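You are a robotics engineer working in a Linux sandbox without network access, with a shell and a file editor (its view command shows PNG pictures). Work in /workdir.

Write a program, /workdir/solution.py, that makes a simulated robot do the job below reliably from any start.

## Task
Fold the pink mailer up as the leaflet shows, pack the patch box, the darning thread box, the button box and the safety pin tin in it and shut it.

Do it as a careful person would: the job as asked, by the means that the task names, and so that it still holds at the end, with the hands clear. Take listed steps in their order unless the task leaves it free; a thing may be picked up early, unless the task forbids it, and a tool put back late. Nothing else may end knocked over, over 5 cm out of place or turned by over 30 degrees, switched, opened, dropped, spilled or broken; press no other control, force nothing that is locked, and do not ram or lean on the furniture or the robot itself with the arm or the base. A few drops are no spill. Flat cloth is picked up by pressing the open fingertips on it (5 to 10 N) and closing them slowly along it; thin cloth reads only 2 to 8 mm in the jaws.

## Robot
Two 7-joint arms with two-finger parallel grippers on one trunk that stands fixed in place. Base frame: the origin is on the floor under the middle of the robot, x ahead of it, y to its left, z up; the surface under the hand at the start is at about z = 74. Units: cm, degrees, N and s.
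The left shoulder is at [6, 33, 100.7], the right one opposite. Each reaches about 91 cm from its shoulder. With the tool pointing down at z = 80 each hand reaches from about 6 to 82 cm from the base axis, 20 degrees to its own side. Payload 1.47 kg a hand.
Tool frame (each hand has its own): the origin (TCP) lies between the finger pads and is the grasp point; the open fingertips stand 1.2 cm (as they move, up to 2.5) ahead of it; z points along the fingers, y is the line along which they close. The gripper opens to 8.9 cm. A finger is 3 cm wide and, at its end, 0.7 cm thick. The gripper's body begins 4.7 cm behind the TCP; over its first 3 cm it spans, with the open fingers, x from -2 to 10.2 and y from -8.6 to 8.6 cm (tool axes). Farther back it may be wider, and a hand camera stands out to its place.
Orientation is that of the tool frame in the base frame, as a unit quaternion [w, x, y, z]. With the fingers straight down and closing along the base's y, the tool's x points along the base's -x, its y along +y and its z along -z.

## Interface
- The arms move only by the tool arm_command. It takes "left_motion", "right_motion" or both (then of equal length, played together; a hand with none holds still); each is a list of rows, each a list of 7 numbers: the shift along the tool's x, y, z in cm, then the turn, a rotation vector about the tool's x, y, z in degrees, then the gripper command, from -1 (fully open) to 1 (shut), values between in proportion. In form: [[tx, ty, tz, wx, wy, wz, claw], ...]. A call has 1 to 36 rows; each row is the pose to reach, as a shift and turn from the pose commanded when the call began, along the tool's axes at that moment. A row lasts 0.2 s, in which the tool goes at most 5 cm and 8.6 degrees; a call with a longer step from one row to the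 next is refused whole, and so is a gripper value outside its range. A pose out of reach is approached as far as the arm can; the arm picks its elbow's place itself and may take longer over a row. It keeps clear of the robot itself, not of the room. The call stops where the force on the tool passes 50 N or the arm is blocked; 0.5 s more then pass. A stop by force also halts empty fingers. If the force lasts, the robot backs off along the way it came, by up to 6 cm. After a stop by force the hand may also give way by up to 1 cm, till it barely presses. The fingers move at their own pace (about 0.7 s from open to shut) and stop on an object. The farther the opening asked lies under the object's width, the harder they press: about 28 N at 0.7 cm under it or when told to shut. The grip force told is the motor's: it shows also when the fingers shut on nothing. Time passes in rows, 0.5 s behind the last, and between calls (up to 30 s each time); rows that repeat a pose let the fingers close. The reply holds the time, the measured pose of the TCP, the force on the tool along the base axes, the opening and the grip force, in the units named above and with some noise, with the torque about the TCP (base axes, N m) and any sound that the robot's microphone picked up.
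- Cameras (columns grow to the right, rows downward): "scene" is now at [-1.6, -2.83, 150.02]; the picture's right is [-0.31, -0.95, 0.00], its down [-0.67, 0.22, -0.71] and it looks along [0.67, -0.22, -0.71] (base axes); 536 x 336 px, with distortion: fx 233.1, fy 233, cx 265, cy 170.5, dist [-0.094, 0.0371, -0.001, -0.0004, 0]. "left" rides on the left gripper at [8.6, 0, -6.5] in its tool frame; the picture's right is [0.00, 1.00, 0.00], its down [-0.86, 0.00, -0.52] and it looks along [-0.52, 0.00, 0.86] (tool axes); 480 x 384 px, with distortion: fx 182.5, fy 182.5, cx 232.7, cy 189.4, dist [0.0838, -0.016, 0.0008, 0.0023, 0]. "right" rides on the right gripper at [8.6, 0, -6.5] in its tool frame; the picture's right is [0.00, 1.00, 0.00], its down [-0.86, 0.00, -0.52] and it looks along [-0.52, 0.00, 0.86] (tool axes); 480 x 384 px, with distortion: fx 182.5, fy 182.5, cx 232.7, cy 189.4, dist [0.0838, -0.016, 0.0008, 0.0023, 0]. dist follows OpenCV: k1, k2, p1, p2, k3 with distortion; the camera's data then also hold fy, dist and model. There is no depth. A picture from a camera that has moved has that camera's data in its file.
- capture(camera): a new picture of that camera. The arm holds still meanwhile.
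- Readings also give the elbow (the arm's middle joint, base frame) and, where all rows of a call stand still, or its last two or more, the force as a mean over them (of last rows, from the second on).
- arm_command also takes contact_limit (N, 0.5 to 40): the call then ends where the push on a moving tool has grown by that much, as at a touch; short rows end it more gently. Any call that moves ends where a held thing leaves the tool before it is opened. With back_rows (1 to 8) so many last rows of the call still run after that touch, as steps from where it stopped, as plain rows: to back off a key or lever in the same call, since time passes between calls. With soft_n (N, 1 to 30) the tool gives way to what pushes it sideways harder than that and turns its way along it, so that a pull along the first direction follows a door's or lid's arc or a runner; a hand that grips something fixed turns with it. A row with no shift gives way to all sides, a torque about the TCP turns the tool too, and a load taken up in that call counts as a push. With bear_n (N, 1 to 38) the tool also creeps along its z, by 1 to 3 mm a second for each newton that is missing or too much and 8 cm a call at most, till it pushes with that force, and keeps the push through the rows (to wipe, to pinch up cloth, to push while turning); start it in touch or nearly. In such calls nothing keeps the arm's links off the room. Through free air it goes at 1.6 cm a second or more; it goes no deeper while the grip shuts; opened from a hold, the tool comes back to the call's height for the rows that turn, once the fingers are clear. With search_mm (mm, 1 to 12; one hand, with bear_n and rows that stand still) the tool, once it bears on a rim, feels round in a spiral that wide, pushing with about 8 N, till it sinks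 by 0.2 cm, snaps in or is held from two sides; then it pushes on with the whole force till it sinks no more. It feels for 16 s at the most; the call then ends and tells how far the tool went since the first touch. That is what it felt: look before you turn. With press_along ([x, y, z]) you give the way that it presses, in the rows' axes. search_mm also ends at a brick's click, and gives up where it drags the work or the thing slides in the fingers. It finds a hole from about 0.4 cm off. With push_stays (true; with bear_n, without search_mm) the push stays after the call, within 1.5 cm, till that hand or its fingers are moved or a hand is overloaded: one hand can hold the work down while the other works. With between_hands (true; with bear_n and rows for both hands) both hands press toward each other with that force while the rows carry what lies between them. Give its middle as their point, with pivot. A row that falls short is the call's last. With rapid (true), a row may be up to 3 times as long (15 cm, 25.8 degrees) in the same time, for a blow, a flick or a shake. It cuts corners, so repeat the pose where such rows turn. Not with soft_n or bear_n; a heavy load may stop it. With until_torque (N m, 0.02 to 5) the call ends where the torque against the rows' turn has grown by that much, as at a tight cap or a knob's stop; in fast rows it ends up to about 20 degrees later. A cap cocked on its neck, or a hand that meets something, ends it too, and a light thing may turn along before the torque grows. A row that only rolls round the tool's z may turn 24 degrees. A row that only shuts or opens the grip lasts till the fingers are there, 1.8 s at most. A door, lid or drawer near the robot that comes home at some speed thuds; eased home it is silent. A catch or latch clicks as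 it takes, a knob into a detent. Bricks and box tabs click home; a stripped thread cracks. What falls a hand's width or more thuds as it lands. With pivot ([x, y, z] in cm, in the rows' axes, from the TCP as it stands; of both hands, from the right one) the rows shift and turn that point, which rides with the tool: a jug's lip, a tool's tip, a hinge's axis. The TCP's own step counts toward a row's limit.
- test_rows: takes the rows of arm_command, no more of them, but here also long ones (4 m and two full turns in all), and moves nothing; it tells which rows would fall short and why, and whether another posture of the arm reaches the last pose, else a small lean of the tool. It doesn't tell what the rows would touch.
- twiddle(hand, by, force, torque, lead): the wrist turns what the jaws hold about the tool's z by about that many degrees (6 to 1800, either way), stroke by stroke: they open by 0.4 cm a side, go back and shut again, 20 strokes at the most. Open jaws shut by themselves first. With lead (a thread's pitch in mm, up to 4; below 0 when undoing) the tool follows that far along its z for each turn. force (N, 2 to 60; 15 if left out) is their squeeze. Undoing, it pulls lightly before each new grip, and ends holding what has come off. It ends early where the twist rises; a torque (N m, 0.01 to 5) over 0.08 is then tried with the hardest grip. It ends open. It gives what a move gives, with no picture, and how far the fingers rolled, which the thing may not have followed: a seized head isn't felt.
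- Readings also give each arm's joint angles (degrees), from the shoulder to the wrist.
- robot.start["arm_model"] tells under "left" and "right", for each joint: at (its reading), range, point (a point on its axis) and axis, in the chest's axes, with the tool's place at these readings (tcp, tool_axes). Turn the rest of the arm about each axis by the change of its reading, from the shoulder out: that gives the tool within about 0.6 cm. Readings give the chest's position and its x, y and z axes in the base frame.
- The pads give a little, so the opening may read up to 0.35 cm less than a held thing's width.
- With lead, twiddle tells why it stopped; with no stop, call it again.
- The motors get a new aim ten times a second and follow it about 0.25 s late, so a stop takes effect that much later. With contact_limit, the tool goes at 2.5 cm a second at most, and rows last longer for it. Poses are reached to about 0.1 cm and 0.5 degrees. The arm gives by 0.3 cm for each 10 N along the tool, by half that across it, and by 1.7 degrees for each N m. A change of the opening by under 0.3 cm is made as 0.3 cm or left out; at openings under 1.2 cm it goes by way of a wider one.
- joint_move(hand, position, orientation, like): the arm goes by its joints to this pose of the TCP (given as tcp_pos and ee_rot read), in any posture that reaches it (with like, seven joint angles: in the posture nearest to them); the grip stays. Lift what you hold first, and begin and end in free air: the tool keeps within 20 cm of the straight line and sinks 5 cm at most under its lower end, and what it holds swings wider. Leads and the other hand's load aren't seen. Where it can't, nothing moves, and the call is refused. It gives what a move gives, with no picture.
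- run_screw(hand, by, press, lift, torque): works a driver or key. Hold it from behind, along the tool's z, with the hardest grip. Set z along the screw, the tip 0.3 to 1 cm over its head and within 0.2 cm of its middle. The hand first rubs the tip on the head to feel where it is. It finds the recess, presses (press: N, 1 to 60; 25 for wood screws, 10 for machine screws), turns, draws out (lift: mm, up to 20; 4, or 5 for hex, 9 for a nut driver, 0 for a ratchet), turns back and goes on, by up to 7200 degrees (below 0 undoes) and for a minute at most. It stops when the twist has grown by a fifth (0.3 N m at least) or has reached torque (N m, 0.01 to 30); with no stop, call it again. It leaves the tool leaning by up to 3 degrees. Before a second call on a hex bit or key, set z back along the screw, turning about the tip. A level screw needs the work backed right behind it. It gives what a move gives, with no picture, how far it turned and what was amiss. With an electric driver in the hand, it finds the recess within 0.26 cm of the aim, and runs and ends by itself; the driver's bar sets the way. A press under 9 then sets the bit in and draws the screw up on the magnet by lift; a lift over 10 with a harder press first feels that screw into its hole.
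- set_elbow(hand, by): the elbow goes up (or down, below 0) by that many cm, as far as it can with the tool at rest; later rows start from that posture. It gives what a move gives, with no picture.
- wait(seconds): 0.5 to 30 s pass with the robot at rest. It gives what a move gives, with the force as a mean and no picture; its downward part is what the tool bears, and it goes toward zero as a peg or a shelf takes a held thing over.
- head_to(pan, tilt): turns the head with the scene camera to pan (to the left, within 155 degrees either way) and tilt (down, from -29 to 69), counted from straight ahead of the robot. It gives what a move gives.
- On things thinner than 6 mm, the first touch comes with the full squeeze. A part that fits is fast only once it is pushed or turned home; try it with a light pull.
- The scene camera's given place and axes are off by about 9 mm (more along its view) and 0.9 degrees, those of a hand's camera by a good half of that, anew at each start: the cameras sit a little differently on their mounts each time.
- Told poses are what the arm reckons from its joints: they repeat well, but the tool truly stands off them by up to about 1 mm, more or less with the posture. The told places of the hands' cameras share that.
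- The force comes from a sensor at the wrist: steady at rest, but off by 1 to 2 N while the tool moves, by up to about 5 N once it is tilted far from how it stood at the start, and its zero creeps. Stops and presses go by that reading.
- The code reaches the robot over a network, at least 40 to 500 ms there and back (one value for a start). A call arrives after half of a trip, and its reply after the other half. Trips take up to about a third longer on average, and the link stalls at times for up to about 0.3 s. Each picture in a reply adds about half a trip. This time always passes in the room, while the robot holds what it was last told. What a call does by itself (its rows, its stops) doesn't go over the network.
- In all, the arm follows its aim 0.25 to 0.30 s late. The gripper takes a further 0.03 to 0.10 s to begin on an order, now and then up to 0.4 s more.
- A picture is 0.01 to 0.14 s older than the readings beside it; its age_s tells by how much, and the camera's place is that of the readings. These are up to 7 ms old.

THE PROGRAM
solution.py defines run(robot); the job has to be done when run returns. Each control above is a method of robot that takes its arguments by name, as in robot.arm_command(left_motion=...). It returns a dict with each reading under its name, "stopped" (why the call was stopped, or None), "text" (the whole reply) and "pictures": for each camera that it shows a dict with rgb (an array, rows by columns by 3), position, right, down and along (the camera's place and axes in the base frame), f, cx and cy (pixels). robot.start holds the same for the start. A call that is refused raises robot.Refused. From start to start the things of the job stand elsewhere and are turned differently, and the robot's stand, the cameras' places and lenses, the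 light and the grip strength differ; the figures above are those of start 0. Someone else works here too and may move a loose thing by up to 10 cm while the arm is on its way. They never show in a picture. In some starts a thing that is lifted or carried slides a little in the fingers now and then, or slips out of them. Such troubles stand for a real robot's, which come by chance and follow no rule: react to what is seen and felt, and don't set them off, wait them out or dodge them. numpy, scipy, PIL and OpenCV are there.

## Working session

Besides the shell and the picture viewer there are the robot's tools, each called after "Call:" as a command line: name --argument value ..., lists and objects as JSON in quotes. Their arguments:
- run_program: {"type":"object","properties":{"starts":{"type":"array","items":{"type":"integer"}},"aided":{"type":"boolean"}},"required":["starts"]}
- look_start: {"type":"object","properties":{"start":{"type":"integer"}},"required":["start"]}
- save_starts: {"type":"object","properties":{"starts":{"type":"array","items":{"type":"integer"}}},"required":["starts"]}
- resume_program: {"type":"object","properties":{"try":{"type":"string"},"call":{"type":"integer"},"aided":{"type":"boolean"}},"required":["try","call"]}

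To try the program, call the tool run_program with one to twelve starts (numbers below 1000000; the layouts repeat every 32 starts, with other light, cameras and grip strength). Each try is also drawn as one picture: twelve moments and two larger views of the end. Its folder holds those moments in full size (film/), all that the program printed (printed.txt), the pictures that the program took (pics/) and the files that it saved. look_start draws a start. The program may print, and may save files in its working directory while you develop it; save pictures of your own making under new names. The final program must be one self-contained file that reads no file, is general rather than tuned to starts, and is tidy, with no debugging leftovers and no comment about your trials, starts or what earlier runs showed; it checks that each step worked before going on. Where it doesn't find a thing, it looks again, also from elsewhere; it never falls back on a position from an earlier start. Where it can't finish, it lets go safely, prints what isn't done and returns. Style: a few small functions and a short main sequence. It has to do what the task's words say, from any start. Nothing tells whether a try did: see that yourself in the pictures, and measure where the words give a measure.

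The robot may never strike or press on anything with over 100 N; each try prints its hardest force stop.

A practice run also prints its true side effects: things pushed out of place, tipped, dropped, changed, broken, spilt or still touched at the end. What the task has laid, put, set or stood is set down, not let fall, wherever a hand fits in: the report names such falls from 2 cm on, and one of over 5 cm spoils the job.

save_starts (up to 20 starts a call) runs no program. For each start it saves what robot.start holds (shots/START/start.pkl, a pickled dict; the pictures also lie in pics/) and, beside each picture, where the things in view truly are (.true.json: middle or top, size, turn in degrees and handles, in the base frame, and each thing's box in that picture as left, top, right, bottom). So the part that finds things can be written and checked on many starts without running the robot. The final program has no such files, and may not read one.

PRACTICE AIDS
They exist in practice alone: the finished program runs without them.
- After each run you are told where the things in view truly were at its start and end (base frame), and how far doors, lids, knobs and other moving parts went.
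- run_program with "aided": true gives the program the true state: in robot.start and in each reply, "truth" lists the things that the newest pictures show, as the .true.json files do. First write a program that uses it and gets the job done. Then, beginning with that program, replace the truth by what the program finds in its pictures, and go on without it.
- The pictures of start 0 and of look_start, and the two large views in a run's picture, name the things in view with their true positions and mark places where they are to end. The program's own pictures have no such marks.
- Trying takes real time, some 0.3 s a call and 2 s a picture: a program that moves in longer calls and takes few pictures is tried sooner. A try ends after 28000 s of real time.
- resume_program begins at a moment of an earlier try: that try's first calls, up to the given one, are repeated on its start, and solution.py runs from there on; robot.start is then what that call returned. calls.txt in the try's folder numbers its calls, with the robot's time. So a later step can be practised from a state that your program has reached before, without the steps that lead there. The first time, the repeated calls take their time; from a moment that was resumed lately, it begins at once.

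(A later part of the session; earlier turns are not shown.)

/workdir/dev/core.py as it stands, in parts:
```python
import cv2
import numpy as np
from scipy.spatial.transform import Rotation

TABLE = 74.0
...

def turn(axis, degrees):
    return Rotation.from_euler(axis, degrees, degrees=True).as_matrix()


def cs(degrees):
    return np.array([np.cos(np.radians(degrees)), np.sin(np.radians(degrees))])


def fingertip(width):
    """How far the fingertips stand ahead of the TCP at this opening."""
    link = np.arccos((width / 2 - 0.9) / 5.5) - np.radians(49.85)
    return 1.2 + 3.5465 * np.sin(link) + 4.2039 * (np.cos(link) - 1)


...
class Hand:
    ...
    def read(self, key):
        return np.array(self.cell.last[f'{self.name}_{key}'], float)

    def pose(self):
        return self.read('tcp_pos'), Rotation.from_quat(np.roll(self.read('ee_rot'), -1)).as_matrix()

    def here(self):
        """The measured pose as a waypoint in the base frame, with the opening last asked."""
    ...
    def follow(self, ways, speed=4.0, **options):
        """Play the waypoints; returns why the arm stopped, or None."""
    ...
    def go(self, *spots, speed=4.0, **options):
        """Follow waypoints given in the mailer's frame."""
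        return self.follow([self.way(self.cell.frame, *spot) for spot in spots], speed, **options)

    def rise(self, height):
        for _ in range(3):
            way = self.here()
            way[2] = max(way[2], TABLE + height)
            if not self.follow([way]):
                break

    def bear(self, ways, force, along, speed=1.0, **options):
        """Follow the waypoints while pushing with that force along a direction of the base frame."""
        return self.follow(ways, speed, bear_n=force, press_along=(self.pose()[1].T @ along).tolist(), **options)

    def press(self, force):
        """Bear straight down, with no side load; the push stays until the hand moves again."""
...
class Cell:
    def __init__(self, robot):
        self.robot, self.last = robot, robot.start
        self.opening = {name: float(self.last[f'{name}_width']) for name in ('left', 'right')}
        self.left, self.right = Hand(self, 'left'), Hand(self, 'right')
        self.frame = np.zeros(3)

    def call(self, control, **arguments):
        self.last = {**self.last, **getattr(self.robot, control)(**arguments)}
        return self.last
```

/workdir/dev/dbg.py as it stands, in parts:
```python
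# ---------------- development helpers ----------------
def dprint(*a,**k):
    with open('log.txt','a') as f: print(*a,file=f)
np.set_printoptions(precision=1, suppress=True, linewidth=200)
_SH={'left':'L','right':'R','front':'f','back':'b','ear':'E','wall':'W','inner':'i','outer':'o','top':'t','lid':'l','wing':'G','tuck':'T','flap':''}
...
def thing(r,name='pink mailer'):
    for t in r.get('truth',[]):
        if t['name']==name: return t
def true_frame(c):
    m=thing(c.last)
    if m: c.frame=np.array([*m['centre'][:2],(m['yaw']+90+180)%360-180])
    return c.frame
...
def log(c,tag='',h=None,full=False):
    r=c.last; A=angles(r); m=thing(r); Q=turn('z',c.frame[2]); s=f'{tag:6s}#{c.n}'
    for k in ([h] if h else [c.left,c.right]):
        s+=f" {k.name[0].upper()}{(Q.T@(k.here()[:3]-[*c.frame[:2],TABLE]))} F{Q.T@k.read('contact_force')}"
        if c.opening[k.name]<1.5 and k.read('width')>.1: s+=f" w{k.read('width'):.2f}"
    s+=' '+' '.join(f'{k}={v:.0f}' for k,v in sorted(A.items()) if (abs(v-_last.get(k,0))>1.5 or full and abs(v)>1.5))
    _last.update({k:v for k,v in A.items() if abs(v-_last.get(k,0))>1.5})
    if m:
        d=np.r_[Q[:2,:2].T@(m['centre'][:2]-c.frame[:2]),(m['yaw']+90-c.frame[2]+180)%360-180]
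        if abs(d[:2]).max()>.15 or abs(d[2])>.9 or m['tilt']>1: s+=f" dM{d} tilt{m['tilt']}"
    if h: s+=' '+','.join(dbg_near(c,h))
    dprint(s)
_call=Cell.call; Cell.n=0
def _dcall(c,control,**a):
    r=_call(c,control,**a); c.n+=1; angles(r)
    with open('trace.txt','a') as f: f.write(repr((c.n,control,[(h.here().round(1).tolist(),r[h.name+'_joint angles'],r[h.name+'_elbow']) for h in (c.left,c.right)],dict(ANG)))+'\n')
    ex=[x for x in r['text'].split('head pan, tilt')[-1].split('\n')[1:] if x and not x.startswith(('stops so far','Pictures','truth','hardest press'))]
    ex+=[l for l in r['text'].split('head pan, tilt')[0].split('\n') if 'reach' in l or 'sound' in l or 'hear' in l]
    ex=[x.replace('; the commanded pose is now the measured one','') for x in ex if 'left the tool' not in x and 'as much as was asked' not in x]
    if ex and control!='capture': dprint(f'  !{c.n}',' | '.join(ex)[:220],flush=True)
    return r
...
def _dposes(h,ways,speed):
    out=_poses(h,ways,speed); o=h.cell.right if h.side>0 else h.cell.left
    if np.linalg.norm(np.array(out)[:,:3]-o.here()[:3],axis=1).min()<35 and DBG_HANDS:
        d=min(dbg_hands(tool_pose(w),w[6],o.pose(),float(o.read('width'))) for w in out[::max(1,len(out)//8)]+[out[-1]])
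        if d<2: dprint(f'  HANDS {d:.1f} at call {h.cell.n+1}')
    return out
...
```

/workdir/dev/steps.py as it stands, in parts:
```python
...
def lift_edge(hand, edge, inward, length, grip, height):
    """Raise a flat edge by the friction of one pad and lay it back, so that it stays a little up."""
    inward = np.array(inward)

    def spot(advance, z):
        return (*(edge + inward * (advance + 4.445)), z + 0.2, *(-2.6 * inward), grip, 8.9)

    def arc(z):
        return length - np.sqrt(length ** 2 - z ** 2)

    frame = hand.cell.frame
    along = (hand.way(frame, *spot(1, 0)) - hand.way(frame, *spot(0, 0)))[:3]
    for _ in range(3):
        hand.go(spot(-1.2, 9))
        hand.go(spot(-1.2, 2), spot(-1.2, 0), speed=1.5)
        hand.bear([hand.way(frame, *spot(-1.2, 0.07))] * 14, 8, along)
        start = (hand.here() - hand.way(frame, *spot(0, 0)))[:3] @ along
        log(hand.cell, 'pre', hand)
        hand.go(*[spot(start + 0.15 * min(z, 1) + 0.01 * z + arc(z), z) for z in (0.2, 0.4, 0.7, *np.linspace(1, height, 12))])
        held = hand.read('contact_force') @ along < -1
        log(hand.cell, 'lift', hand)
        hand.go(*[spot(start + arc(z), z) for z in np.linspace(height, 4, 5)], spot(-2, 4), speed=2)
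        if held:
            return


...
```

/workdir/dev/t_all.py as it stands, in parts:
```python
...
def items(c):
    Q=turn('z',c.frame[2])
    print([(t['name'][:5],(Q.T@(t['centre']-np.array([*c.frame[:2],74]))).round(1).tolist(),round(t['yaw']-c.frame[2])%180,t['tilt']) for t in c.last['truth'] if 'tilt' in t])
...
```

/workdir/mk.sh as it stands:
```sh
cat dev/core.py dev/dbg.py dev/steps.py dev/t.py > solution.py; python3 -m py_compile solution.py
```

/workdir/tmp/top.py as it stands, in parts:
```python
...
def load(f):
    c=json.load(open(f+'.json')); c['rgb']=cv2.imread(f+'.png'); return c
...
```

```bash
cd /workdir; python3 - <<'E'
s=open('dev/dbg.py').read()
s=s.replace("np.set_printoptions(","def dprint(*a,**k):\n    with open('log.txt','a') as f: print(*a,file=f)\nnp.set_printoptions(",1)
s=s.replace("    print(s,flush=True)","    dprint(s)").replace("control!='capture': print(","control!='capture': dprint(").replace("if d<2: print(","if d<2: dprint(")
s=s.replace("if 'left the tool' not in x]","if 'left the tool' not in x and 'as much as was asked' not in x]")
open('dev/dbg.py','w').write(s)
s=open('dev/steps.py').read().replace(" print("," dprint(")
open('dev/steps.py','w').write(s)
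E
cp dev/t.py dev/t_all.py
cat > dev/t.py <<'E'
def run(robot):
    c=Cell(robot); L,R=c.left,c.right; true_frame(c); c.opening={'left':2,'right':0}
    h=L
    for k in range(2):
        h.go((-0.3, 9, 2.2, -10, 0, 180, 2)); log(c, 'deep', h)
        h.go(*[(-0.3, 9, z, -10, 0, 180, w) for z,w in ((2.2,1.5),(2.25,1),(2.3,0.5),(2.3,0),(2.3,0),(2.3,0))]); log(c, 'shut', h, True)
        h.go(*[(-0.3, 9, 2.3, -10, 0, 180, 2)] * 3); log(c, 'open', h, True)
        h.bear([h.here()] * 8, 12, [0, 0, -1]); log(c, 'seat', h, True)
E
sh mk.sh
```

```text
(no output)
```

Call:
resume_program --try "047_start2" --call 131 --aided true

```text
start 2: the program ran to its end; ended at 351 s after 8 calls; force stops 0; side effects: kit mailer front is still touched; kit mailer left roll is still touched; picture: runs/048_start2/film.png
truly, at the start (base frame, cm): pink mailer middle [46.8, 0.0, 74.1], turned -90.0 degrees; patch box middle [52.3, 34.4, 74.8], turned 44.0 degrees; pink mailer inside top [47.2, 0.0, 74.3], turned -90.0 degrees; darning thread box middle [45.9, -35.9, 74.8], turned -141.0 degrees; button box middle [41.7, 39.8, 74.8], turned 61.0 degrees; safety pin tin middle [55.7, -36.3, 74.8], turned -67.0 degrees; pink mailer right inner wall middle [46.8, -21.5, 74.1], turned to 0.0 degrees (shut 90.0, open 0.0); pink mailer right wall top middle [46.8, -17.4, 74.1], turned to 0.0 degrees (shut 90.0, open 0.0); pink mailer left wall top middle [46.8, 17.4, 74.1], turned to 0.0 degrees (shut 90.0, open 0.0); pink mailer left inner wall middle [46.8, 21.5, 74.1], turned to 0.0 degrees (shut 90.0, open 0.0); pink mailer right outer wall middle [46.8, -13.2, 74.1], turned to -0.0 degrees (shut 90.0, open 0.0); pink mailer left outer wall middle [46.8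, 13.2, 74.1], turned to -0.0 degrees (shut 90.0, open 0.0); pink mailer left front ear middle [37.9, 11.3, 74.1], turned to -0.0 degrees (shut 90.0, open 0.0); pink mailer right back ear middle [55.7, -11.3, 74.1], turned to 0.0 degrees (shut 90.0, open 0.0); pink mailer right front ear middle [38.0, -11.3, 74.1], turned to -0.0 degrees (shut 90.0, open 0.0); pink mailer left back ear middle [55.6, 11.3, 74.1], turned to 0.0 degrees (shut 90.0, open 0.0)
truly, at the end (base frame, cm): pink mailer middle [46.9, -0.1, 74.1], turned -92.0 degrees; patch box middle [52.3, 34.4, 74.8], turned 44.0 degrees; pink mailer inside top [47.3, -0.1, 74.3], turned -92.0 degrees; darning thread box middle [45.9, -35.9, 74.8], turned -141.0 degrees; button box middle [41.7, 39.8, 74.8], turned 61.0 degrees; pink mailer left inner wall middle [47.2, 8.5, 78.1], turned to 89.0 degrees (shut 90.0, open 0.0); pink mailer left outer wall middle [47.3, 9.2, 78.0], turned to 90.3 degrees (shut 90.0, open 0.0); pink mailer left front ear middle [44.4, 9.0, 77.8], turned to 90.0 degrees (shut 90.0, open 0.0); pink mailer left back ear middle [50.2, 8.8, 77.9], turned to 90.0 degrees (shut 90.0, open 0.0); pink mailer left wall top middle [47.3, 8.9, 81.8], turned to 90.5 degrees (shut 90.0, open 0.0); pink mailer right front ear middle [43.7, -9.0, 77.8], turned to 89.5 degrees (shut 90.0, open 0.0); pink mailer right wall top middle [46.6, -9.1, 81.9], turned to 89.4 degrees (shut 90.0, open 0.0); pink mailer front wall middle [41.8, 0.1, 78.0], turned to 90.1 degrees (shut 90.0, open 0.0); pink mailer right inner wall middle [46.6, -8.7, 78.1], turned to 90.1 degrees (shut 90.0, open 0.0); pink mailer right outer wall middle [46.6, -9.4, 78.0], turned to 89.6 degrees (shut 90.0, open 0.0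); pink mailer right back ear middle [49.5, -9.2, 77.9], turned to 89.5 degrees (shut 90.0, open 0.0)
truly, parts that move: pink mailer right inner wall turns from 90 (shut) to 0 (open) degrees: 0 at the start, 0 to 109.8 on the way, 90.1 at the end; pink mailer right wall top turns from 90 (shut) to 0 (open) degrees: 0 at the start, -0.9 to 97.8 on the way, 89.4 at the end; pink mailer left wall top turns from 90 (shut) to 0 (open) degrees: 0 at the start, 0 to 98 on the way, 90.5 at the end; pink mailer left inner wall turns from 90 (shut) to 0 (open) degrees: 0 at the start, 0 to 109.7 on the way, 89 at the end; pink mailer right outer wall turns from 90 (shut) to 0 (open) degrees: -0 at the start, -0 to 90.3 on the way, 89.6 at the end; pink mailer left outer wall turns from 90 (shut) to 0 (open) degrees: -0 at the start, -0 to 90.3 on the way, 90.3 at the end; pink mailer left front ear turns from 90 (shut) to 0 (open) degrees: -0 at the start, -27.4 to 148.6 on the way, 90 at the end; pink mailer right back ear turns from 90 (shut) to 0 (open) degrees: 0 at the start, -49.8 to 148.6 on the way, 89.5 at the end
```

```bash
cd /workdir; cut -c1-200 runs/048_start2/log.txt; python3 - <<'E'
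import pickle
s=pickle.load(open('shots/0/start.pkl','rb'))
print(s['arm_model']['left']['range'])
T=[eval(l) for l in open(f'runs/047_start0/trace.txt')]
import numpy as np
for t in T[17:32:2]+T[44:200:12]: print(t[0],np.round(t[2][0][0]).astype(int),np.round(t[2][0][1]).astype(int),np.round(t[2][0][2]).astype(int))
E
```

```text
deep  #1 L[-0.3  9.1  2.1] F[-0.4 -0.3 -0.3] LWt=69 LbE=90 LfE=90 LiW=109 LoW=90 RWt=89 RfE=90 RiW=90 RoW=90 fW=90 tip-LiW0.3,finger-LiW0.3,knuckle-LiW0.4
shut  #2 L[-0.3  9.   2.3] F[-0.5 -0.5 -0.3] w0.96 LWt=71 LbE=90 LfE=90 LiW=109 LoW=90 RWt=89 RfE=90 RiW=90 RoW=90 fW=90 tip-LfE0.3,tip-LoW0.0,tip-LiW0.0,finger-LfE0.3,finger-LoW0.0,finger-LiW0.0
open  #3 L[-0.3  9.   2.4] F[-0.   0.1 -0.3] LWt=76 LbE=90 LfE=90 LiW=104 LoW=90 RWt=89 RfE=90 RiW=90 RoW=90 fW=90 finger-LoW0.4
  !4 heard: click
seat  #4 L[-0.3  8.8  1.4] F[-4.6  0.3 11.8] LWt=88 LbE=90 LfE=90 LiW=91 LoW=90 RWt=89 RfE=90 RiW=90 RoW=90 fW=90 tip-LoW0.3,finger-LoW0.3,knuckle-LoW0.4,palm-LoW0.4,palm-LiW0.3
deep  #5 L[-0.3  9.2  1.6] F[ 0.1 -0.2 -0.1]  tip-LiW0.2,finger-LiW0.2,knuckle-LiW0.4
shut  #6 L[-0.3  9.   2.3] F[ 0.1 -0.2  0.1] w0.96 LWt=87 LbE=90 LfE=90 LiW=94 LoW=90 RWt=89 RfE=90 RiW=90 RoW=90 fW=90 tip-LfE0.3,tip-LoW0.0,tip-LiW0.0,finger-LfE0.3,finger-LoW0.0,finger-LiW0.0
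open  #7 L[-0.3  9.   2.3] F[ 0.1 -0.1  0. ] LWt=86 LbE=90 LfE=90 LiW=93 LoW=90 RWt=89 RfE=90 RiW=90 RoW=90 fW=90 
seat  #8 L[-0.3  8.9  1.4] F[-4.3  1.8 11.5] LWt=90 LbE=90 LfE=90 LiW=89 LoW=90 RWt=89 RfE=90 RiW=90 RoW=90 fW=90 tip-LoW0.4,finger-LoW0.4,knuckle-LoW0.4,palm-LoW0.4,palm-LiW0.3
[[-175.0, 175.0], [-116.0, 118.0], [-175.0, 175.0], [-3.0, 181.0], [-175.0, 175.0], [-95.0, 178.0], [-175.0, 175.0]]
18 [ 50  -2  80 -40   0 270   0] [ 72  21 -31 127 -72  18  23] [ 13  20 126]
20 [ 78  10  84   0  45 360   0] [  7  80 -24  19  69  85  -6] [ 36  31 101]
22 [ 76   0  89   0  45 360   0] [ 16  73 -22  24  66  81   1] [ 35  27 104]
24 [ 76   0  89   0  45 360   0] [ 16  73 -22  24  66  81   1] [ 35  27 104]
26 [ 76   0  89   0  45 360   0] [ 16  73 -22  24  66  81   1] [ 35  27 104]
28 [ 77   0  89   0  45 360   0] [ 16  75 -22  21  66  81   2] [ 35  27 103]
30 [ 57   0  77   0  15 359   0] [ 60  42 -37  98  50  50  -4] [ 20  15 120]
32 [ 57   0  77   0  15 359   0] [ 60  42 -38  98  52  51  -5] [ 20  15 120]
45 [ 71  14  96   1  45 359   0] [ 22  48 -41  64  73  93 -19] [ 30  27 117]
57 [ 49  17  90   1  45 539   0] [ 111   -9 -109  130   46   56  150] [ 13  37 129]
69 [ 54  17  90   2  45 358   0] [107 -48 -97 123  -3  46   5] [ 18  53 120]
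81 [ 52  -1  77   1  35 268   0] [ 144  -60 -115  119  -43   26  -44] [ 30  45 113]
93 [ 52  -1  77   2  34 268   0] [ 144  -61 -114  118  -43   27  -45] [ 30  45 113]
105 [ 52  -1  77   1  35 268   0] [ 144  -61 -114  118  -43   27  -44] [ 30  45 113]
117 [ 52  17  92   2  35 296   0] [106 -53 -89 122 -22  54 -38] [ 17  54 118]
129 [ 57   4  78 -10   1 176   2] [ 155  -59 -109  104  -72   62 -112] [ 32  40 114]
141 [ 70  28  75  10  -2 345   8] [ 161  -66 -134   61  -43   79    8] [ 34  38 110]
153 [ 50  17  90 -10   1 267   8] [110 -34 -82 129 -48  56 -38] [ 17  46 125]
165 [ 56  -5  85 -10   0 177   3] [ 170  -57 -107   90  -66   72 -110] [ 32  32 115]
177 [ 50  17  90 -10   1 267   8] [111 -36 -82 129 -49  57 -38] [ 17  47 125]
189 [ 52  -4  82 -26   2 177   8] [ 164  -48 -111  114  -85   56  -87] [ 29  35 119]
```

```bash
cd /workdir; cat > tmp/col.py <<'E'
import json,numpy as np,cv2,pickle,glob
def proj(c,P):
    d=P-np.array(c['position']); z=d@np.array(c['along']); x=d@np.array(c['right'])/z; y=d@np.array(c['down'])/z
    k1,k2,p1,p2,k3=c['dist']; r=x*x+y*y; g=1+k1*r+k2*r*r+k3*r**3
    return np.stack([c['f']*(x*g+2*p1*x*y+p2*(r+2*x*x))+c['cx'], c['fy']*(y*g+p1*(r+2*y*y)+2*p2*x*y)+c['cy']],-1)
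res={}
crops=[]
for n in range(32):
    s=pickle.load(open(f'shots/{n}/start.pkl','rb'))
    for cam,c in s['pictures'].items():
        T={t['name']:t for t in json.load(open(f'shots/{n}/pics/000_{cam}.true.json'))['things']}
        L=np.log(cv2.GaussianBlur(c['rgb'].astype('f4'),(0,0),.7)+4); uv=np.stack([L[...,0]-L[...,1],L[...,2]-L[...,1],L[...,1]],-1)
        w=(uv[...,1]-uv[...,0]<-.4)&(uv[...,0]>0)
        wood=np.median(uv[w],0); res.setdefault('wood',[]).append(wood)
        res.setdefault('woodspread',[]).append(np.percentile(abs(uv[w]-wood),90,axis=0))
        for k in ('pink mailer','patch box','button box','darning thread box','safety pin tin'):
            if k not in T or cam=='scene' and k!='pink mailer': continue
            t=T[k]; p=proj(c,np.array(t['centre'])+[0,0,.8*(k!='pink mailer')]).round().astype(int)
            if not(25<p[0]<c['rgb'].shape[1]-25 and 25<p[1]<c['rgb'].shape[0]-25): continue
            res.setdefault(k,[]).append(np.median(uv[p[1]-6:p[1]+7,p[0]-6:p[0]+7].reshape(-1,3),0)-wood)
            if k!='pink mailer': crops.append((k,cv2.resize(c['rgb'][p[1]-24:p[1]+24,p[0]-24:p[0]+24,::-1],None,fx=2,fy=2)))
np.set_printoptions(precision=2,suppress=True)
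for k,v in res.items(): print(k,len(v),*np.percentile(v,[0,10,50,90,100],axis=0))
print(c.keys())
crops.sort(key=lambda a:a[0]); im=[c for k,c in crops]; im+=[im[0]*0]*(-len(im)%12)
cv2.imwrite('tmp/a.png',np.vstack([np.hstack(im[i:i+12]) for i in range(0,len(im),12)]))
E
python3 tmp/col.py
```

```text
wood 96 [ 0.09 -0.75  4.18] [ 0.17 -0.34  4.45] [ 0.21 -0.3   4.61] [ 0.24 -0.27  4.78] [ 0.31 -0.25  5.1 ]
woodspread 96 [0.01 0.02 0.14] [0.02 0.03 0.22] [0.03 0.05 0.3 ] [0.07 0.27 0.62] [0.14 0.5  0.85]
pink mailer 95 [ 0.09  0.27 -0.17] [0.11 0.34 0.12] [0.12 0.35 0.2 ] [0.14 0.36 0.3 ] [0.16 0.86 0.43]
darning thread box 33 [-0.91 -0.15 -0.34] [-0.82 -0.14 -0.25] [-0.71 -0.07 -0.12] [-0.57  0.15  0.06] [-0.45  0.3   0.2 ]
safety pin tin 33 [-0.08 -1.46 -1.25] [-0.02 -1.39  0.1 ] [-0.01 -1.26  0.28] [ 0.  -1.   0.4] [0.01 0.27 0.44]
patch box 38 [-0.46  0.34 -1.12] [-0.44  0.56 -0.51] [-0.39  0.65 -0.23] [-0.3   0.7  -0.07] [-0.19  0.74  0.08]
button box 35 [-0.19  0.17  0.07] [-0.18  0.2   0.24] [-0.16  0.23  0.43] [-0.13  0.27  0.59] [-0.12  0.33  0.72]
dict_keys(['position', 'right', 'down', 'along', 'f', 'cx', 'cy', 'fy', 'dist', 'model', 'age_s', 'rgb'])
```

View /workdir/tmp/a.png

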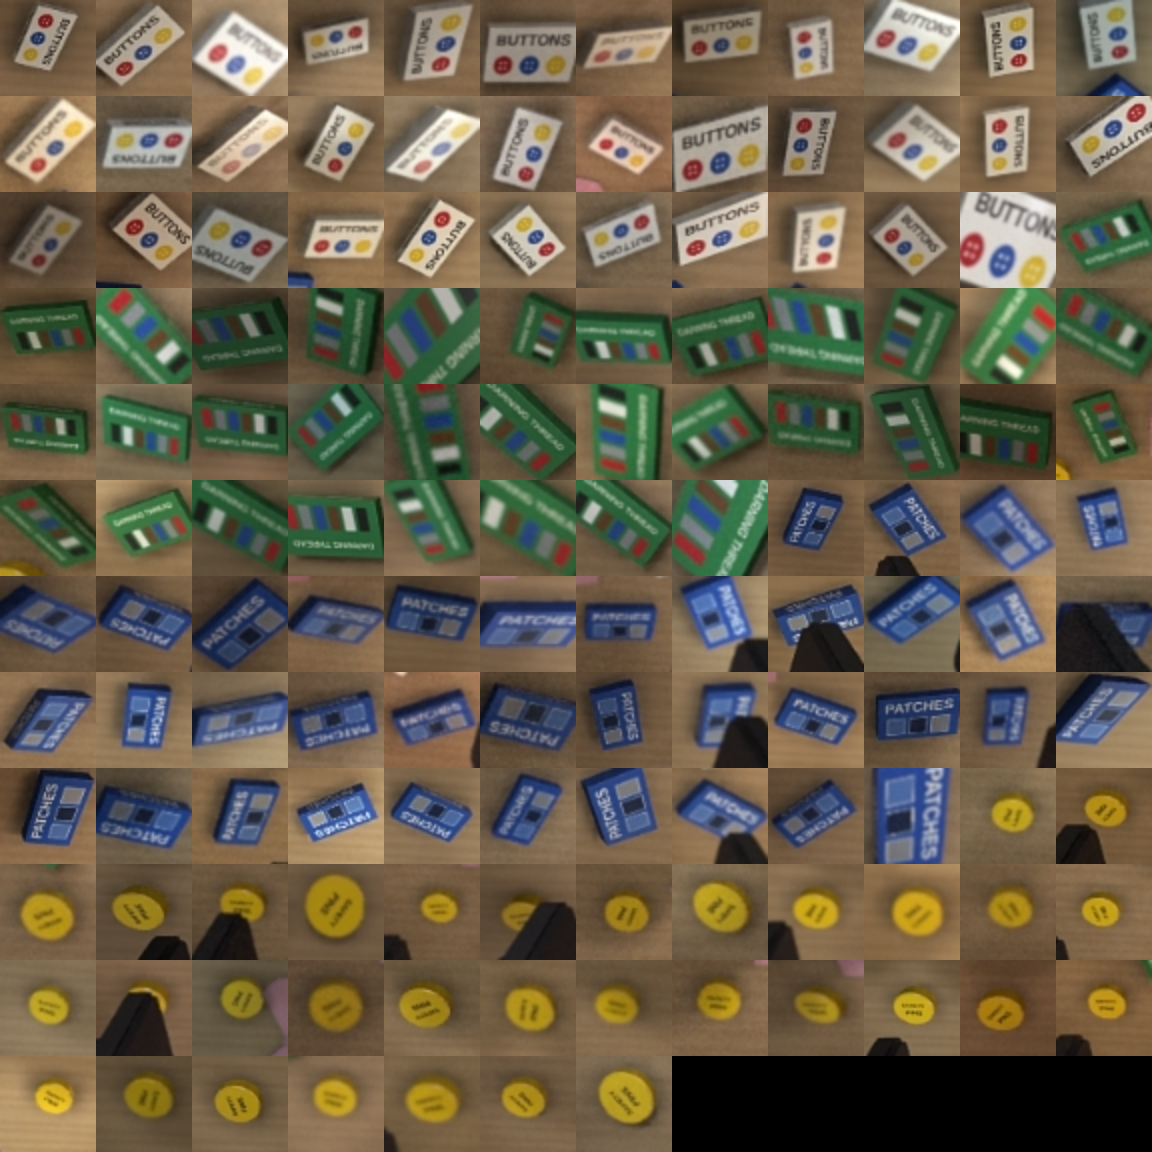

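```bash
cd /workdir; cat > dev/sight.py <<'E'


# ---------------------------------------------------------------- seeing

Shape = namedtuple('Shape', 'tint points normals heights')
PINK = (0.12, 0.35)


def shape(tint, *edges):
    """An outline to look for. Each edge is (x0, y0, x1, y1, height), with the thing on its right."""
    points, normals, heights = [], [], []
    for *ends, height in edges:
        first, second = np.reshape(ends, (2, 2))
        length = np.linalg.norm(second - first)
        for share in np.linspace(0, 1, int(length / 0.6) + 3)[1:-1]:
            points.append(first + share * (second - first))
            normals.append((second - first)[::-1] * [-1, 1] / length)
            heights.append(height)
    return Shape(np.array(tint), np.array(points), np.array(normals), np.array(heights))


def mirrored(edges):
    return [(x1, -y1, x0, -y0, height) for x0, y0, x1, y1, height in edges]


def prism(tint, corners, height):
    return shape(tint, *[(*corners[k - 1], *corners[k], height) for k in range(len(corners))])


def block(tint, length, width, height):
    return prism(tint, np.array([(1, 1), (1, -1), (-1, -1), (-1, 1)]) * (length / 2, width / 2), height)


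def placed(points, poses):
    """Points of a thing's own frame as seen from the base frame, for one pose (x, y, yaw) or many."""
    poses = np.asarray(poses, float)[..., None, :]
    cos, sin = cs(poses[..., 2])
    x, y = np.transpose(points)[:2]
    return np.stack([poses[..., 0] + cos * x - sin * y, poses[..., 1] + sin * x + cos * y], -1)


def grid(*axes):
    return np.stack(np.meshgrid(*axes, indexing='ij'), -1).reshape(-1, len(axes))


class View:
    """A picture. Colours are kept as log red/green, log blue/green and log green, less those of the table."""

    def __init__(self, picture, mount):
        self.picture, self.mount = picture, mount
        logs = np.log(cv2.GaussianBlur(np.float32(picture['rgb']), (0, 0), 0.6) + 4)
        self.colours = np.dstack([logs[..., 0] - logs[..., 1], logs[..., 2] - logs[..., 1], logs[..., 1]])
        seen = self.colour(grid(np.arange(35, 80), np.arange(-50, 50)), 0)
        brown = seen[(seen[:, 0] - seen[:, 1] > 0.38) & (seen[:, 1] > -0.7) & (seen[:, 0] < 0.45)]
        self.colours -= np.median(brown, 0) if len(brown) > 20 else (0.21, -0.3, 4.6)

    def camera(self):
        """Place and axes of the camera, corrected by how it sits on its mount."""
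        axes = np.transpose([self.picture[key] for key in ('right', 'down', 'along')])
        return (self.picture['position'] + axes @ self.mount[:3],
                axes @ Rotation.from_rotvec(self.mount[3:], degrees=True).as_matrix())

    def rays(self, spots, height):
        place, axes = self.camera()
        level = np.broadcast_to(TABLE + height, spots.shape[:-1])[..., None]
        return (np.concatenate([spots, level], -1) - place) @ axes

    def colour(self, spots, height):
        """The colours seen at these x, y and heights over the table; NaN where out of view."""
        rays, lens = self.rays(spots, height), self.picture
        x, y = np.moveaxis(rays[..., :2] / np.maximum(rays[..., 2:], 1e-3), -1, 0)
        k1, k2, p1, p2, _ = lens['dist']
        r = np.minimum(x * x + y * y, 4)
        gain = 1 + k1 * r + k2 * r * r
        column = lens['cx'] + lens['f'] * (x * gain + 2 * p1 * x * y + p2 * (r + 2 * x * x))
        row = lens['cy'] + lens['fy'] * (y * gain + 2 * p2 * x * y + p1 * (r + 2 * y * y))
        return np.stack([map_coordinates(self.colours[..., k], [row, column], order=1, cval=np.nan)
                         for k in range(3)], -1)

    def outline(self, thing, poses):
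        """Points, normals and heights of the silhouette: a side that faces the camera shows its foot."""
        points = placed(thing.points, poses)
        normals = placed(thing.points + thing.normals, poses) - points
        facing = ((self.camera()[0][:2] - points) * normals).sum(-1) > 0
        return points, normals, np.where(facing, 0.1, thing.heights)


def is_table(colour):
    return (np.hypot(colour[..., 0], colour[..., 1]) < 0.15) & (colour[..., 2] > -1.3)


def is_tinted(colour, tint):
    along = colour[..., :2] @ tint / np.dot(tint, tint)
    off = np.linalg.norm(colour[..., :2] - along[..., None] * tint, axis=-1) / np.linalg.norm(tint)
    return (along > 0.6) & (off < 0.45 * along) & (colour[..., 2] > -1.3)


def search(view, thing, poses):
    """The one of these poses at which most of the outline has the thing's colour within and table without."""
    poses = poses[np.any([is_tinted(view.colour(placed([point * 0.8], poses)[:, 0], thing.heights.mean()), thing.tint)
                          for point in thing.points[::len(thing.points) // 3]], 0)]
    if not len(poses):
        return None
    few = Shape(thing.tint, *[part[::1 + len(part) // 40] for part in thing[1:]])
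    points, normals, heights = view.outline(few, poses)
    margin = 0.4 + 0.03 * abs(thing.points).max()
    score = (is_tinted(view.colour(points - margin * normals, heights), thing.tint)
             * is_table(view.colour(points + margin * normals, heights))).mean(1)
    return poses[score.argmax()]


def edges(view, thing, pose, reach):
    """Where the picture shows the outline, within reach of this pose: camera rays, heights and point numbers."""
    points, normals, heights = view.outline(thing, pose)
    steps = np.linspace(reach, -reach - 0.5, 48)
    colours = view.colour(points[:, None] + steps[:, None] * normals[:, None], heights[:, None])
    outside = colours[:, :4].mean(1)
    share = (colours - outside[:, None])[..., :2] @ thing.tint / (thing.tint @ thing.tint)
    first, each = (share > 0.5).argmax(1), np.arange(len(points))
    deeper = first + int(np.ceil(0.45 / (steps[0] - steps[1])))
    good = is_table(outside) & (first > 3) & (deeper < 48) & is_tinted(colours[each, deeper % 48], thing.tint)
    each, first = each[good], first[good]
    over = (share[each, first] - 0.5) / (share[each, first] - share[each, first - 1])
    offset = steps[first] + np.nan_to_num(over) * (steps[0] - steps[1])
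    return view.rays(points[each] + offset[:, None] * normals[each], heights[each]), heights[each], each


def misfit(view, thing, pose, rays, heights, each):
    place, axes = view.camera()
    rays = rays @ axes.T
    hits = place[:2] + rays[:, :2] * ((TABLE + heights - place[2]) / rays[:, 2])[:, None]
    own = (hits - pose[:2]) @ turn('z', pose[2])[:2, :2]
    return ((own - thing.points[each]) * thing.normals[each]).sum(1)


def fit(views, thing, pose, mounts=()):
    """Refine a pose, and with it these camera mounts. Also gives the share of the outline that agrees."""
    def errors(values):
        for k, mount in enumerate(mounts):
            mount[:] = values[3 + 6 * k:9 + 6 * k]
        parts = [misfit(view, thing, values[:3], *seen) for view, seen in zip(views, found)]
        return np.concatenate([*parts, 0.02 * (values[:3] - pose), 0.1 * values[3:]])

    values = np.concatenate([pose, *mounts])
    for reach in (2.5, 1.5, 0.8, 0.8):
        found = [edges(view, thing, values[:3], reach) for view in views]
        values = least_squares(errors, values, loss='cauchy', f_scale=reach / 8).x
    agreeing = abs(errors(values)[:-len(values)]) < 0.3
    return values[:3], agreeing.sum() / len(thing.points) / len(views)


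CHAIN = [(-5.3, 14.4, -5.3, 17, 0.3), (-4.9, 17.8, -4.6, 25.2, 0.3), (-4.5, 25.3, -1.4, 25.3, 0.3),
         (1.4, 25.3, 4.5, 25.3, 0.3), (4.6, 25.2, 4.9, 17.8, 0.3), (5.3, 17, 5.3, 14.4, 0.3)]
FLAPS = [(-12.8, 1.3, -12.8, 8.8, 0.3), (-10.9, 13.7, -5.8, 13.7, 0.3), (5.8, 13.7, 10.9, 13.7, 0.3),
         (23.2, 7.75, 27.8, 7.75, 0.3), (29.85, 5.7, 29.85, 0, 0.3)]
BLANK = shape(PINK, *CHAIN, *FLAPS, *mirrored(CHAIN + FLAPS))

ITEMS = {
    'patch box': block((-0.42, 0.68), 9.0, 5.2, 1.6),
    'darning thread box': block((-0.75, -0.1), 8.5, 5.0, 1.7),
    'button box': block((-0.16, 0.23), 7.0, 4.4, 1.6),
    'safety pin tin': prism((-0.02, -1.2), 2.42 * cs(np.arange(0, -360, -15)).T, 1.6),
}
E
python3 - <<'E'
s=open('/workdir/dev/core.py').read()
s=s.replace("import cv2\nimport numpy as np\nfrom scipy.spatial","from collections import namedtuple\n\nimport cv2\nimport numpy as np\nfrom scipy.ndimage import map_coordinates\nfrom scipy.optimize import least_squares\nfrom scipy.spatial")
open('/workdir/dev/core.py','w').write(s)
E
cat > tmp/v1.py <<'E'
import pickle,json,time,sys
exec(open('dev/core.py').read()+open('dev/sight.py').read())
np.set_printoptions(precision=1,suppress=True,linewidth=200)
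for n in range(32):
    s=pickle.load(open(f'shots/{n}/start.pkl','rb'))
    T={t['name']:t for c in s['pictures'] for t in json.load(open(f'shots/{n}/pics/000_{c}.true.json'))['things']}
    t0=time.time(); v=View(s['pictures']['scene'],np.zeros(6))
    p=search(v,BLANK,grid(np.arange(30,80,2.),np.arange(-30,30,2.),np.arange(-180,180,6.)))
    p,q=fit([v],BLANK,p); m=T['pink mailer']; e=p-[*m['centre'][:2],m['yaw']+90]; e[2]=(e[2]+180)%360-180
    o=f'{n} {e} {q:.2f} {time.time()-t0:.1f}s |'
    for k,sh in ITEMS.items():
        t0=time.time(); v=View(s['pictures']['left' if T[k]['centre'][1]>0 else 'right'],np.zeros(6))
        p=search(v,sh,grid(np.arange(25,85,.8),np.arange(-62,62,.8),np.arange(0,180,15.)))
        if p is None: o+=' none'; continue
        p,q=fit([v],sh,p); e=p-[*T[k]['centre'][:2],T[k]['yaw']]; e[2]=((e[2]+90)%180-90)*(k[0]!='s')
        o+=f' {e} {q:.2f}'
    print(o,f'{time.time()-t0:.1f}s')
E
python3 tmp/v1.py; cat shots/0/pics/000_left.json
```

```text
0 [0.9 2.4 0. ] 0.52 0.6s | [-0.9 -0.8 -0.5] 1.00 [ 0.   0.4 -0.7] 0.98 [-1.  -0.6  0.7] 0.95 [0.1 0.3 0. ] 0.67 0.1s
1 [2.2 0.8 0.7] 0.78 0.5s | [-0.6 -0.5  0.8] 0.98 [-0.7  0.1 -1.2] 0.92 [-0.2 -0.6 -0.7] 0.93 [-0.6 -0.   0. ] 0.77 0.1s
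2 [ 2.2 -0.4  0.2] 0.90 0.5s | [ 0.6  0.3 -0.1] 1.00 [ 0.3 -0.3  0.1] 1.00 [ 0.6  0.3 -1.4] 0.97 [ 0.7 -0.2  0. ] 1.00 0.1s
3 [ 1.  -2.6  0.2] 0.68 0.4s | [-0.8 -0.1 -1. ] 1.00 [ 0.2 -0.5  0.7] 1.00 [-0.7 -0.1 -1. ] 0.62 [ 0.2 -0.9 -0. ] 0.67 0.1s
4 [ 1.5 -1.1 -0.2] 0.86 0.5s | [-0.1  0.1 -0.7] 1.00 [-0.7  0.4 -0.8] 0.90 [-0.2  0.3 -0.5] 1.00 [-0.6  0.2 -0. ] 0.60 0.1s
5 [ 0.3 -0.9  1. ] 0.68 0.5s | [0.8 0.2 0.4] 1.00 [-0.   0.1  0.7] 0.58 [0.6 0.3 0.1] 1.00 [-0.4 -0.2  0. ] 0.98 0.1s
6 [-0.6 -0.5  0.6] 0.70 0.5s | [-1.1 -0.2  0.4] 1.00 [-0.3  0.9 -0.4] 0.67 [-1.2 -0.1 -0.2] 0.85 [-0.3  0.8  0. ] 0.58 0.1s
7 [ 0.3 -1.2  0.8] 0.78 0.5s | [ 0.1 -0.5 -1.5] 0.96 [ 0.6 -0.7  0.1] 0.85 [ 0.2 -0.3 -1.1] 0.95 [ 1.  -0.4  0. ] 0.40 0.1s
8 [0.2 0.3 0.2] 0.58 0.5s | [-1.1 -0.4 -1.5] 0.96 [0.3 0.  0.4] 0.96 [-1.  -0.3  0.4] 0.95 [0.3 0.1 0. ] 0.90 0.1s
9 [-3.5  0.2  0.5] 0.71 0.5s | [-0.4  0.4  0.1] 0.76 [-0.3 -0.1  0.5] 1.00 [-0.7  0.2  0.4] 0.95 [-0.3 -0.   0. ] 0.90 0.1s
10 [-0.2  0.6 -0.5] 0.63 0.5s | [-1.8  0.1  0.6] 0.86 [ 0.2 -0.1 -0.4] 0.81 [-1.5  0.2 -0.3] 0.95 [ 0.2 -0.2  0. ] 0.60 0.1s
11 [-0.9  1.4  0.5] 0.96 0.6s | [ 0.2  0.1 -0.3] 1.00 [0.4 0.3 0.3] 0.94 [ 0.1  0.  -0.7] 0.75 [0.1 0.4 0. ] 0.79 0.1s
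12 [ 1.  -1.   0.1] 0.43 0.4s | [ 0.8  0.3 -0.7] 0.58 [-0.3 -0.   0.3] 1.00 [0.4 0.4 0.2] 1.00 [-0.2 -0.  -0. ] 0.83 0.1s
13 [ 1.6  1.8 -0.8] 0.78 0.5s | [-0.1  0.1 -0.8] 1.00 [-0.1 -0.4 -0.2] 1.00 [ 0.2  0.3 -1.6] 0.85 [ 0.2 -0.6 -0. ] 0.94 0.1s
14 [-1.7  0.2 -0.5] 0.59 0.5s | [ 0.7 -0.3 -1.9] 0.98 [-0.   0.   0.1] 0.90 [ 0.8 -0.2 -0.4] 0.95 [-0.3  0.  -0. ] 0.65 0.1s
15 [ 0.1 -0.7  0.1] 0.75 0.5s | [ 0.5  0.1 -0.6] 0.82 [-0.4  0.  -0. ] 0.92 [ 0.5  0.1 -0.3] 0.95 [-0.4 -0.  -0. ] 0.46 0.1s
16 [-0.2  0.2 -0. ] 0.89 0.5s | [ 0.1  0.  -0.8] 0.94 [-0.8  0.   0.5] 0.96 [0.4 0.3 0.9] 0.82 [-1.2  0.2  0. ] 0.67 0.1s
17 [-0.9  1.1  0.2] 0.72 0.5s | [-0.1 -0.9 -0.6] 1.00 [-0.1 -0.4  0.1] 0.98 [ 0.1 -0.8 -0.1] 0.95 [ 0.  -0.2  0. ] 1.00 0.1s
18 [-0.2  0.2  0.7] 0.59 0.5s | [0.1 0.8 1.4] 0.72 [-0.4 -0.8  0.2] 0.79 [0.  0.4 0.2] 0.97 [-0.1 -0.8  0. ] 1.00 0.1s
19 [-0.2 -0.1 -0.7] 0.59 0.5s | [-0.  -0.2  1. ] 1.00 [ 0.2 -0.1 -0.1] 0.96 [-0.1 -0.1 -0.1] 1.00 [0.3 0.  0. ] 1.00 0.1s
20 [ 0.  -0.2 -0.4] 0.63 0.5s | [-0.3  0.4  1.3] 0.80 [-0.1 -1.2  0.3] 0.96 [-0.9  1.   0.8] 1.00 [ 0.  -1.2 -0. ] 0.65 0.1s
21 [ 0.8 -0.6  0.3] 0.58 0.4s | [ 0.2 -0.3 -0.1] 1.00 [-0.7 -0.2  1. ] 1.00 [ 0.2 -0.4  0.4] 0.82 [-0.7 -0.2 -0. ] 0.75 0.1s
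22 [ 3.   0.4 -0.5] 0.76 0.4s | [-0.3  1.   0.3] 0.58 [0.3 0.  0.8] 0.90 [-0.6  0.9  0.4] 0.78 [ 0.2  0.  -0. ] 0.71 0.1s
23 [-1.6 -0.9 -0.3] 0.90 0.4s | [ 1.  -0.3 -0.2] 0.98 [ 0.4 -1.2  0.2] 0.94 [ 0.7 -0.3  0.8] 0.97 [ 0.9 -1.1  0. ] 1.00 0.1s
24 [-0.1 -0.7 -1. ] 0.57 0.4s | [-0.1  0.7 -0.5] 1.00 [-0.4  0.2 -0.1] 0.94 [-0.2  0.8  0.3] 0.93 [-0.4  0.1 -0. ] 0.75 0.1s
25 [ 1.  -1.4 -0.8] 0.62 0.5s | [0.2 0.1 0.3] 0.98 [-0.4  0.7  0.1] 0.90 [ 0.1  0.3 -0.4] 0.90 [-0.5  0.7 -0. ] 0.58 0.1s
26 [ 0.4 -0.5  0.4] 0.95 0.4s | [ 0.1 -0.1  0.1] 1.00 [-0.6  0.3  0.8] 0.88 [ 0.1 -0.1 -0.2] 0.97 [-0.6  0.4  0. ] 1.00 0.1s
27 [-2.9 -0.6  0.4] 0.56 0.4s | [-0.3 -0.3  0.2] 1.00 [ 0.1 -0.5 -0.3] 1.00 [-0.4 -0.2 -0.2] 1.00 [ 0.  -0.5 -0. ] 1.00 0.1s
28 [-3.   1.8  1.2] 0.40 0.5s | [-1.1 -0.5 -0.7] 1.00 [-0.8 -0.3 -0.3] 0.75 [-1.1 -0.2 -1. ] 0.82 [-0.7 -0.2 -0. ] 0.65 0.1s
29 [ 1.5 -0.3  0. ] 0.79 0.4s | [0.1 0.2 0.9] 0.88 [-0.7 -0.  -0.8] 0.88 [0.1 0.3 0.4] 1.00 [-0.1 -0.1  0. ] 1.00 0.1s
30 [ 1.4  0.4 -1.1] 0.83 0.4s | [ 0.4 -0.2  0.1] 1.00 [-0.9 -0.7  0.5] 0.90 [ 0.3 -0.1 -0.2] 0.97 [-0.6 -0.6 -0. ] 1.00 0.1s
31 [-0.7  0.8 -0.1] 0.89 0.4s | [0.4 0.1 0.1] 1.00 [-0.6  0.2  0.1] 0.88 [ 0.1  0.1 -0.1] 0.90 [-0.5  0.3 -0. ] 1.00 0.1s
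{"position": [33.67, 18.51, 112.26], "right": [-0.001, 1.0, -0.001], "down": [0.8558, 0.0013, 0.5173], "along": [0.5173, -0.0003, -0.8558], "f": 182.5, "cx": 232.7, "cy": 189.4, "fy": 182.5, "dist": [0.0838, -0.016, 0.0008, 0.0023, 0], "model": "radial", "age_s": 0.017}
```

```bash
cd /workdir; python3 - <<'E'
s=open('dev/core.py').read()
s=s.replace('''

def turn(axis''','''PARK = (-10, 25, 18, 0, 30, 300)
POSTURE = (15, 0, -20, 130, -20, 50, -45)


class Failed(Exception):
    """A step did not have its effect."""


def check(condition, trouble):
    if not condition:
        raise Failed(trouble)


def turn(axis''',1)
s=s.replace('''def fingertip(''','''def wrapped(degrees):
    return (degrees + 180) % 360 - 180


def fingertip(''',1)
s=s.replace('''    def bear(self''','''    def park(self, width=6):
        """Wait beside the mailer with the camera looking down on it and the elbow up."""
        self.rise(14)
        self.go((*PARK, width))
        if abs(self.read('joint angles')[:3] - POSTURE[:3]).max() > 35:
            self.cell.call('joint_move', hand=self.name, position=self.read('tcp_pos').tolist(),
                           orientation=self.read('ee_rot').tolist(), like=POSTURE)

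    def view(self):
        return self.cell.view(self.name)

    def bear(self''',1)
s=s.replace('''        for _ in range(3):
            way = self.here()
            way[2] = max(way[2], TABLE + height)
            if not self.follow([way]):
                break
''','''        for _ in range(3):
            way = self.here()
            if way[2] < TABLE + height - 0.5:
                way[2] = TABLE + height
                self.follow([way])
''')
s=s.replace('''        self.frame = np.zeros(3)
''','''        self.mounts = {camera: np.zeros(6) for camera in ('left', 'right', 'scene')}
        self.frame = np.zeros(3)

    def hands(self):
        """The hand on whose side the mailer lies, then the other one."""
        return (self.left, self.right) if self.frame[1] > 0 else (self.right, self.left)

    def view(self, camera):
        return View(self.call('capture', camera=camera)['pictures'][camera], self.mounts[camera])
''')
open('dev/core.py','w').write(s)
E
cat > dev/lay.py <<'E'


# ---------------------------------------------------------------- laying the blank square

MIDDLE = np.array([4.0, 0.0])
NEARBY = grid(np.arange(-12, 12.1, 1.5), np.arange(-12, 12.1, 1.5), np.arange(-30, 31, 5))
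ANYWHERE = grid(np.arange(30, 80, 2), np.arange(-30, 31, 2), np.arange(-180, 180, 6))
SURVEY = [(-8, 5, 22, 0, 0, 180), (-4, 10, 26, 0, 30, 270), (-8, 8, 24, -25, 0, 360), (0, 22, 14, 0, 35, 270)]


def spot(view, thing, poses, least=0.3):
    """The pose of a thing in this view, near one of these poses, or None."""
    pose = search(view, thing, poses)
    if pose is not None:
        pose, share = fit([view], thing, pose); seen(view, thing, pose, share)
        if share > least:
            return pose


def find(c, thing, poses, cameras):
    """Look through one camera after another until the thing shows."""
    for camera in cameras:
        pose = spot(c.view(camera), thing, poses)
        if pose is not None:
            return pose
    raise Failed('the mailer is not in sight')


def survey(c):
    """Look at the blank from several sides, which also tells how the hand cameras sit. Gives the views."""
    blank = find(c, BLANK, ANYWHERE, ('scene', 'left', 'right'))
    middle = placed([MIDDLE], blank)[0]
    c.frame = np.array([np.clip(middle[0], 47, 55), middle[1], 0])
    views = []
    for hand in c.hands():
        hand.park(8.9)
    for hand in c.hands():
        for place in SURVEY:
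            hand.go((*place, 8.9))
            views.append(hand.view())
        hand.park(8.9)
    blank = spot(views[1], BLANK, ANYWHERE)
    check(blank is not None, 'the mailer is not in sight')
    blank, _ = fit(views, BLANK, blank, [c.mounts['left'], c.mounts['right']]); dprint('mounts', c.mounts, [round(fit([v], BLANK, blank)[1], 2) for v in views])
    for view in views:
        pose = spot(view, BLANK, blank + NEARBY, 0.2)
        check(pose is None or abs(pose - blank).max() < 0.6, 'the mailer moved while it was looked at')
    return blank, views


def work_place(views):
    """A place in good reach where the blank can be turned and folded with little in its way."""
    spots = grid(np.arange(20, 100), np.arange(-60, 60))
    colours = np.array([view.colour(spots, 0) for view in views])
    taken = ~(is_table(colours) | is_tinted(colours, PINK)).any(0)
    spots = spots[cv2.medianBlur(np.uint8(taken).reshape(80, -1), 3).ravel() > 0]

    def cost(place):
        own = spots - place
        crowding = ((np.hypot(*(own - MIDDLE).T) < 31) & (own[:, 0] > -10)).sum()
        return crowding + 2 * np.hypot(place[0] - 46, place[1])

    return np.array([*min(grid(np.arange(44, 54), np.arange(-15, 16)), key=cost), 0.0])


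def lay_square(c, blank, goal):
    """Slide and turn the blank under the fingertips until its front edge faces the robot."""
    hand, other = c.hands()
    for _ in range(8):
        swing = wrapped(goal[2] - blank[2])
        if abs(goal - blank)[:2].max() < 1.2 and abs(swing) < 3:
            c.frame = np.array([*blank[:2], wrapped(blank[2])])
            return
        middle, target = placed([MIDDLE], [blank, goal])[:, 0]
        pose = (0, 0, 300 - hand.side * swing / 2 + abs(swing) / 4, 8.9)
        hand.follow([hand.way([*middle, 0], 0, 0, z, *pose) for z in (14, 1.2)])
        hand.press(12)
        if abs(find(c, BLANK, blank + NEARBY, (other.name, 'scene')) - blank)[:2].max() < 2:
            slid = hand.here() + [*(target - middle), 0, 0, 0, 0, 0]
            hand.bear([slid, slid + [0, 0, 0, 0, 0, swing, 0]], 12, [0, 0, -1], speed=1.5); log(c, 'drag', hand)
        hand.rise(14)
        hand.follow([hand.way(goal, -4, 10, 26, 0, 30, 270, 8.9)])
        blank = find(c, BLANK, ANYWHERE, (hand.name, other.name))
    raise Failed('the blank does not come to lie square')
E
cat >> dev/dbg.py <<'E'
def seen(view,thing,pose,share):
    c=_cell[0]; name=next((k for k,v in ITEMS.items() if v is thing),'pink mailer'); t=globals()['thing'](c.last,name); e=''
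    if t:
        e=pose-[*t['centre'][:2],t['yaw']+90*(name[1]=='i')]; e[2]=wrapped(e[2]) if name[1]=='i' else (e[2]+90)%180-90
        e=np.array2string(e,precision=2)
    dprint(f'  see#{c.n} {name[:4]} {pose} err{e} share {share:.2f}')
_cell=[]; _init=Cell.__init__
def _dinit(c,robot): _init(c,robot); _cell[:]=[c]
Cell.__init__=_dinit
_view=Cell.view
def _dview(c,camera):
    v=_view(c,camera); import pickle
    with open('views.pkl','ab') as f: pickle.dump((c.n,camera,{**v.picture,'rgb':cv2.imencode('.png',v.picture['rgb'])[1]},v.mount.copy(),c.frame.copy(),c.last.get('truth')),f)
    return v
Cell.view=_dview
E
echo 'cat dev/core.py dev/sight.py dev/dbg.py dev/lay.py dev/steps.py dev/t.py > solution.py; python3 -m py_compile solution.py' > mk.sh
cat > dev/t.py <<'E'
def run(robot):
    c=Cell(robot)
    blank,views=survey(c); goal=work_place(views); dprint('goal',goal); log(c,'survey')
    dprint([h.read('joint angles') for h in c.hands()])
    lay_square(c,blank,goal); log(c,'square')
    for h in c.hands(): h.park(); dprint(h.read('joint angles'),h.read('elbow')); spot(h.view(),BLANK,c.frame+NEARBY)
E
sh mk.sh
```

```text
(no output)
```

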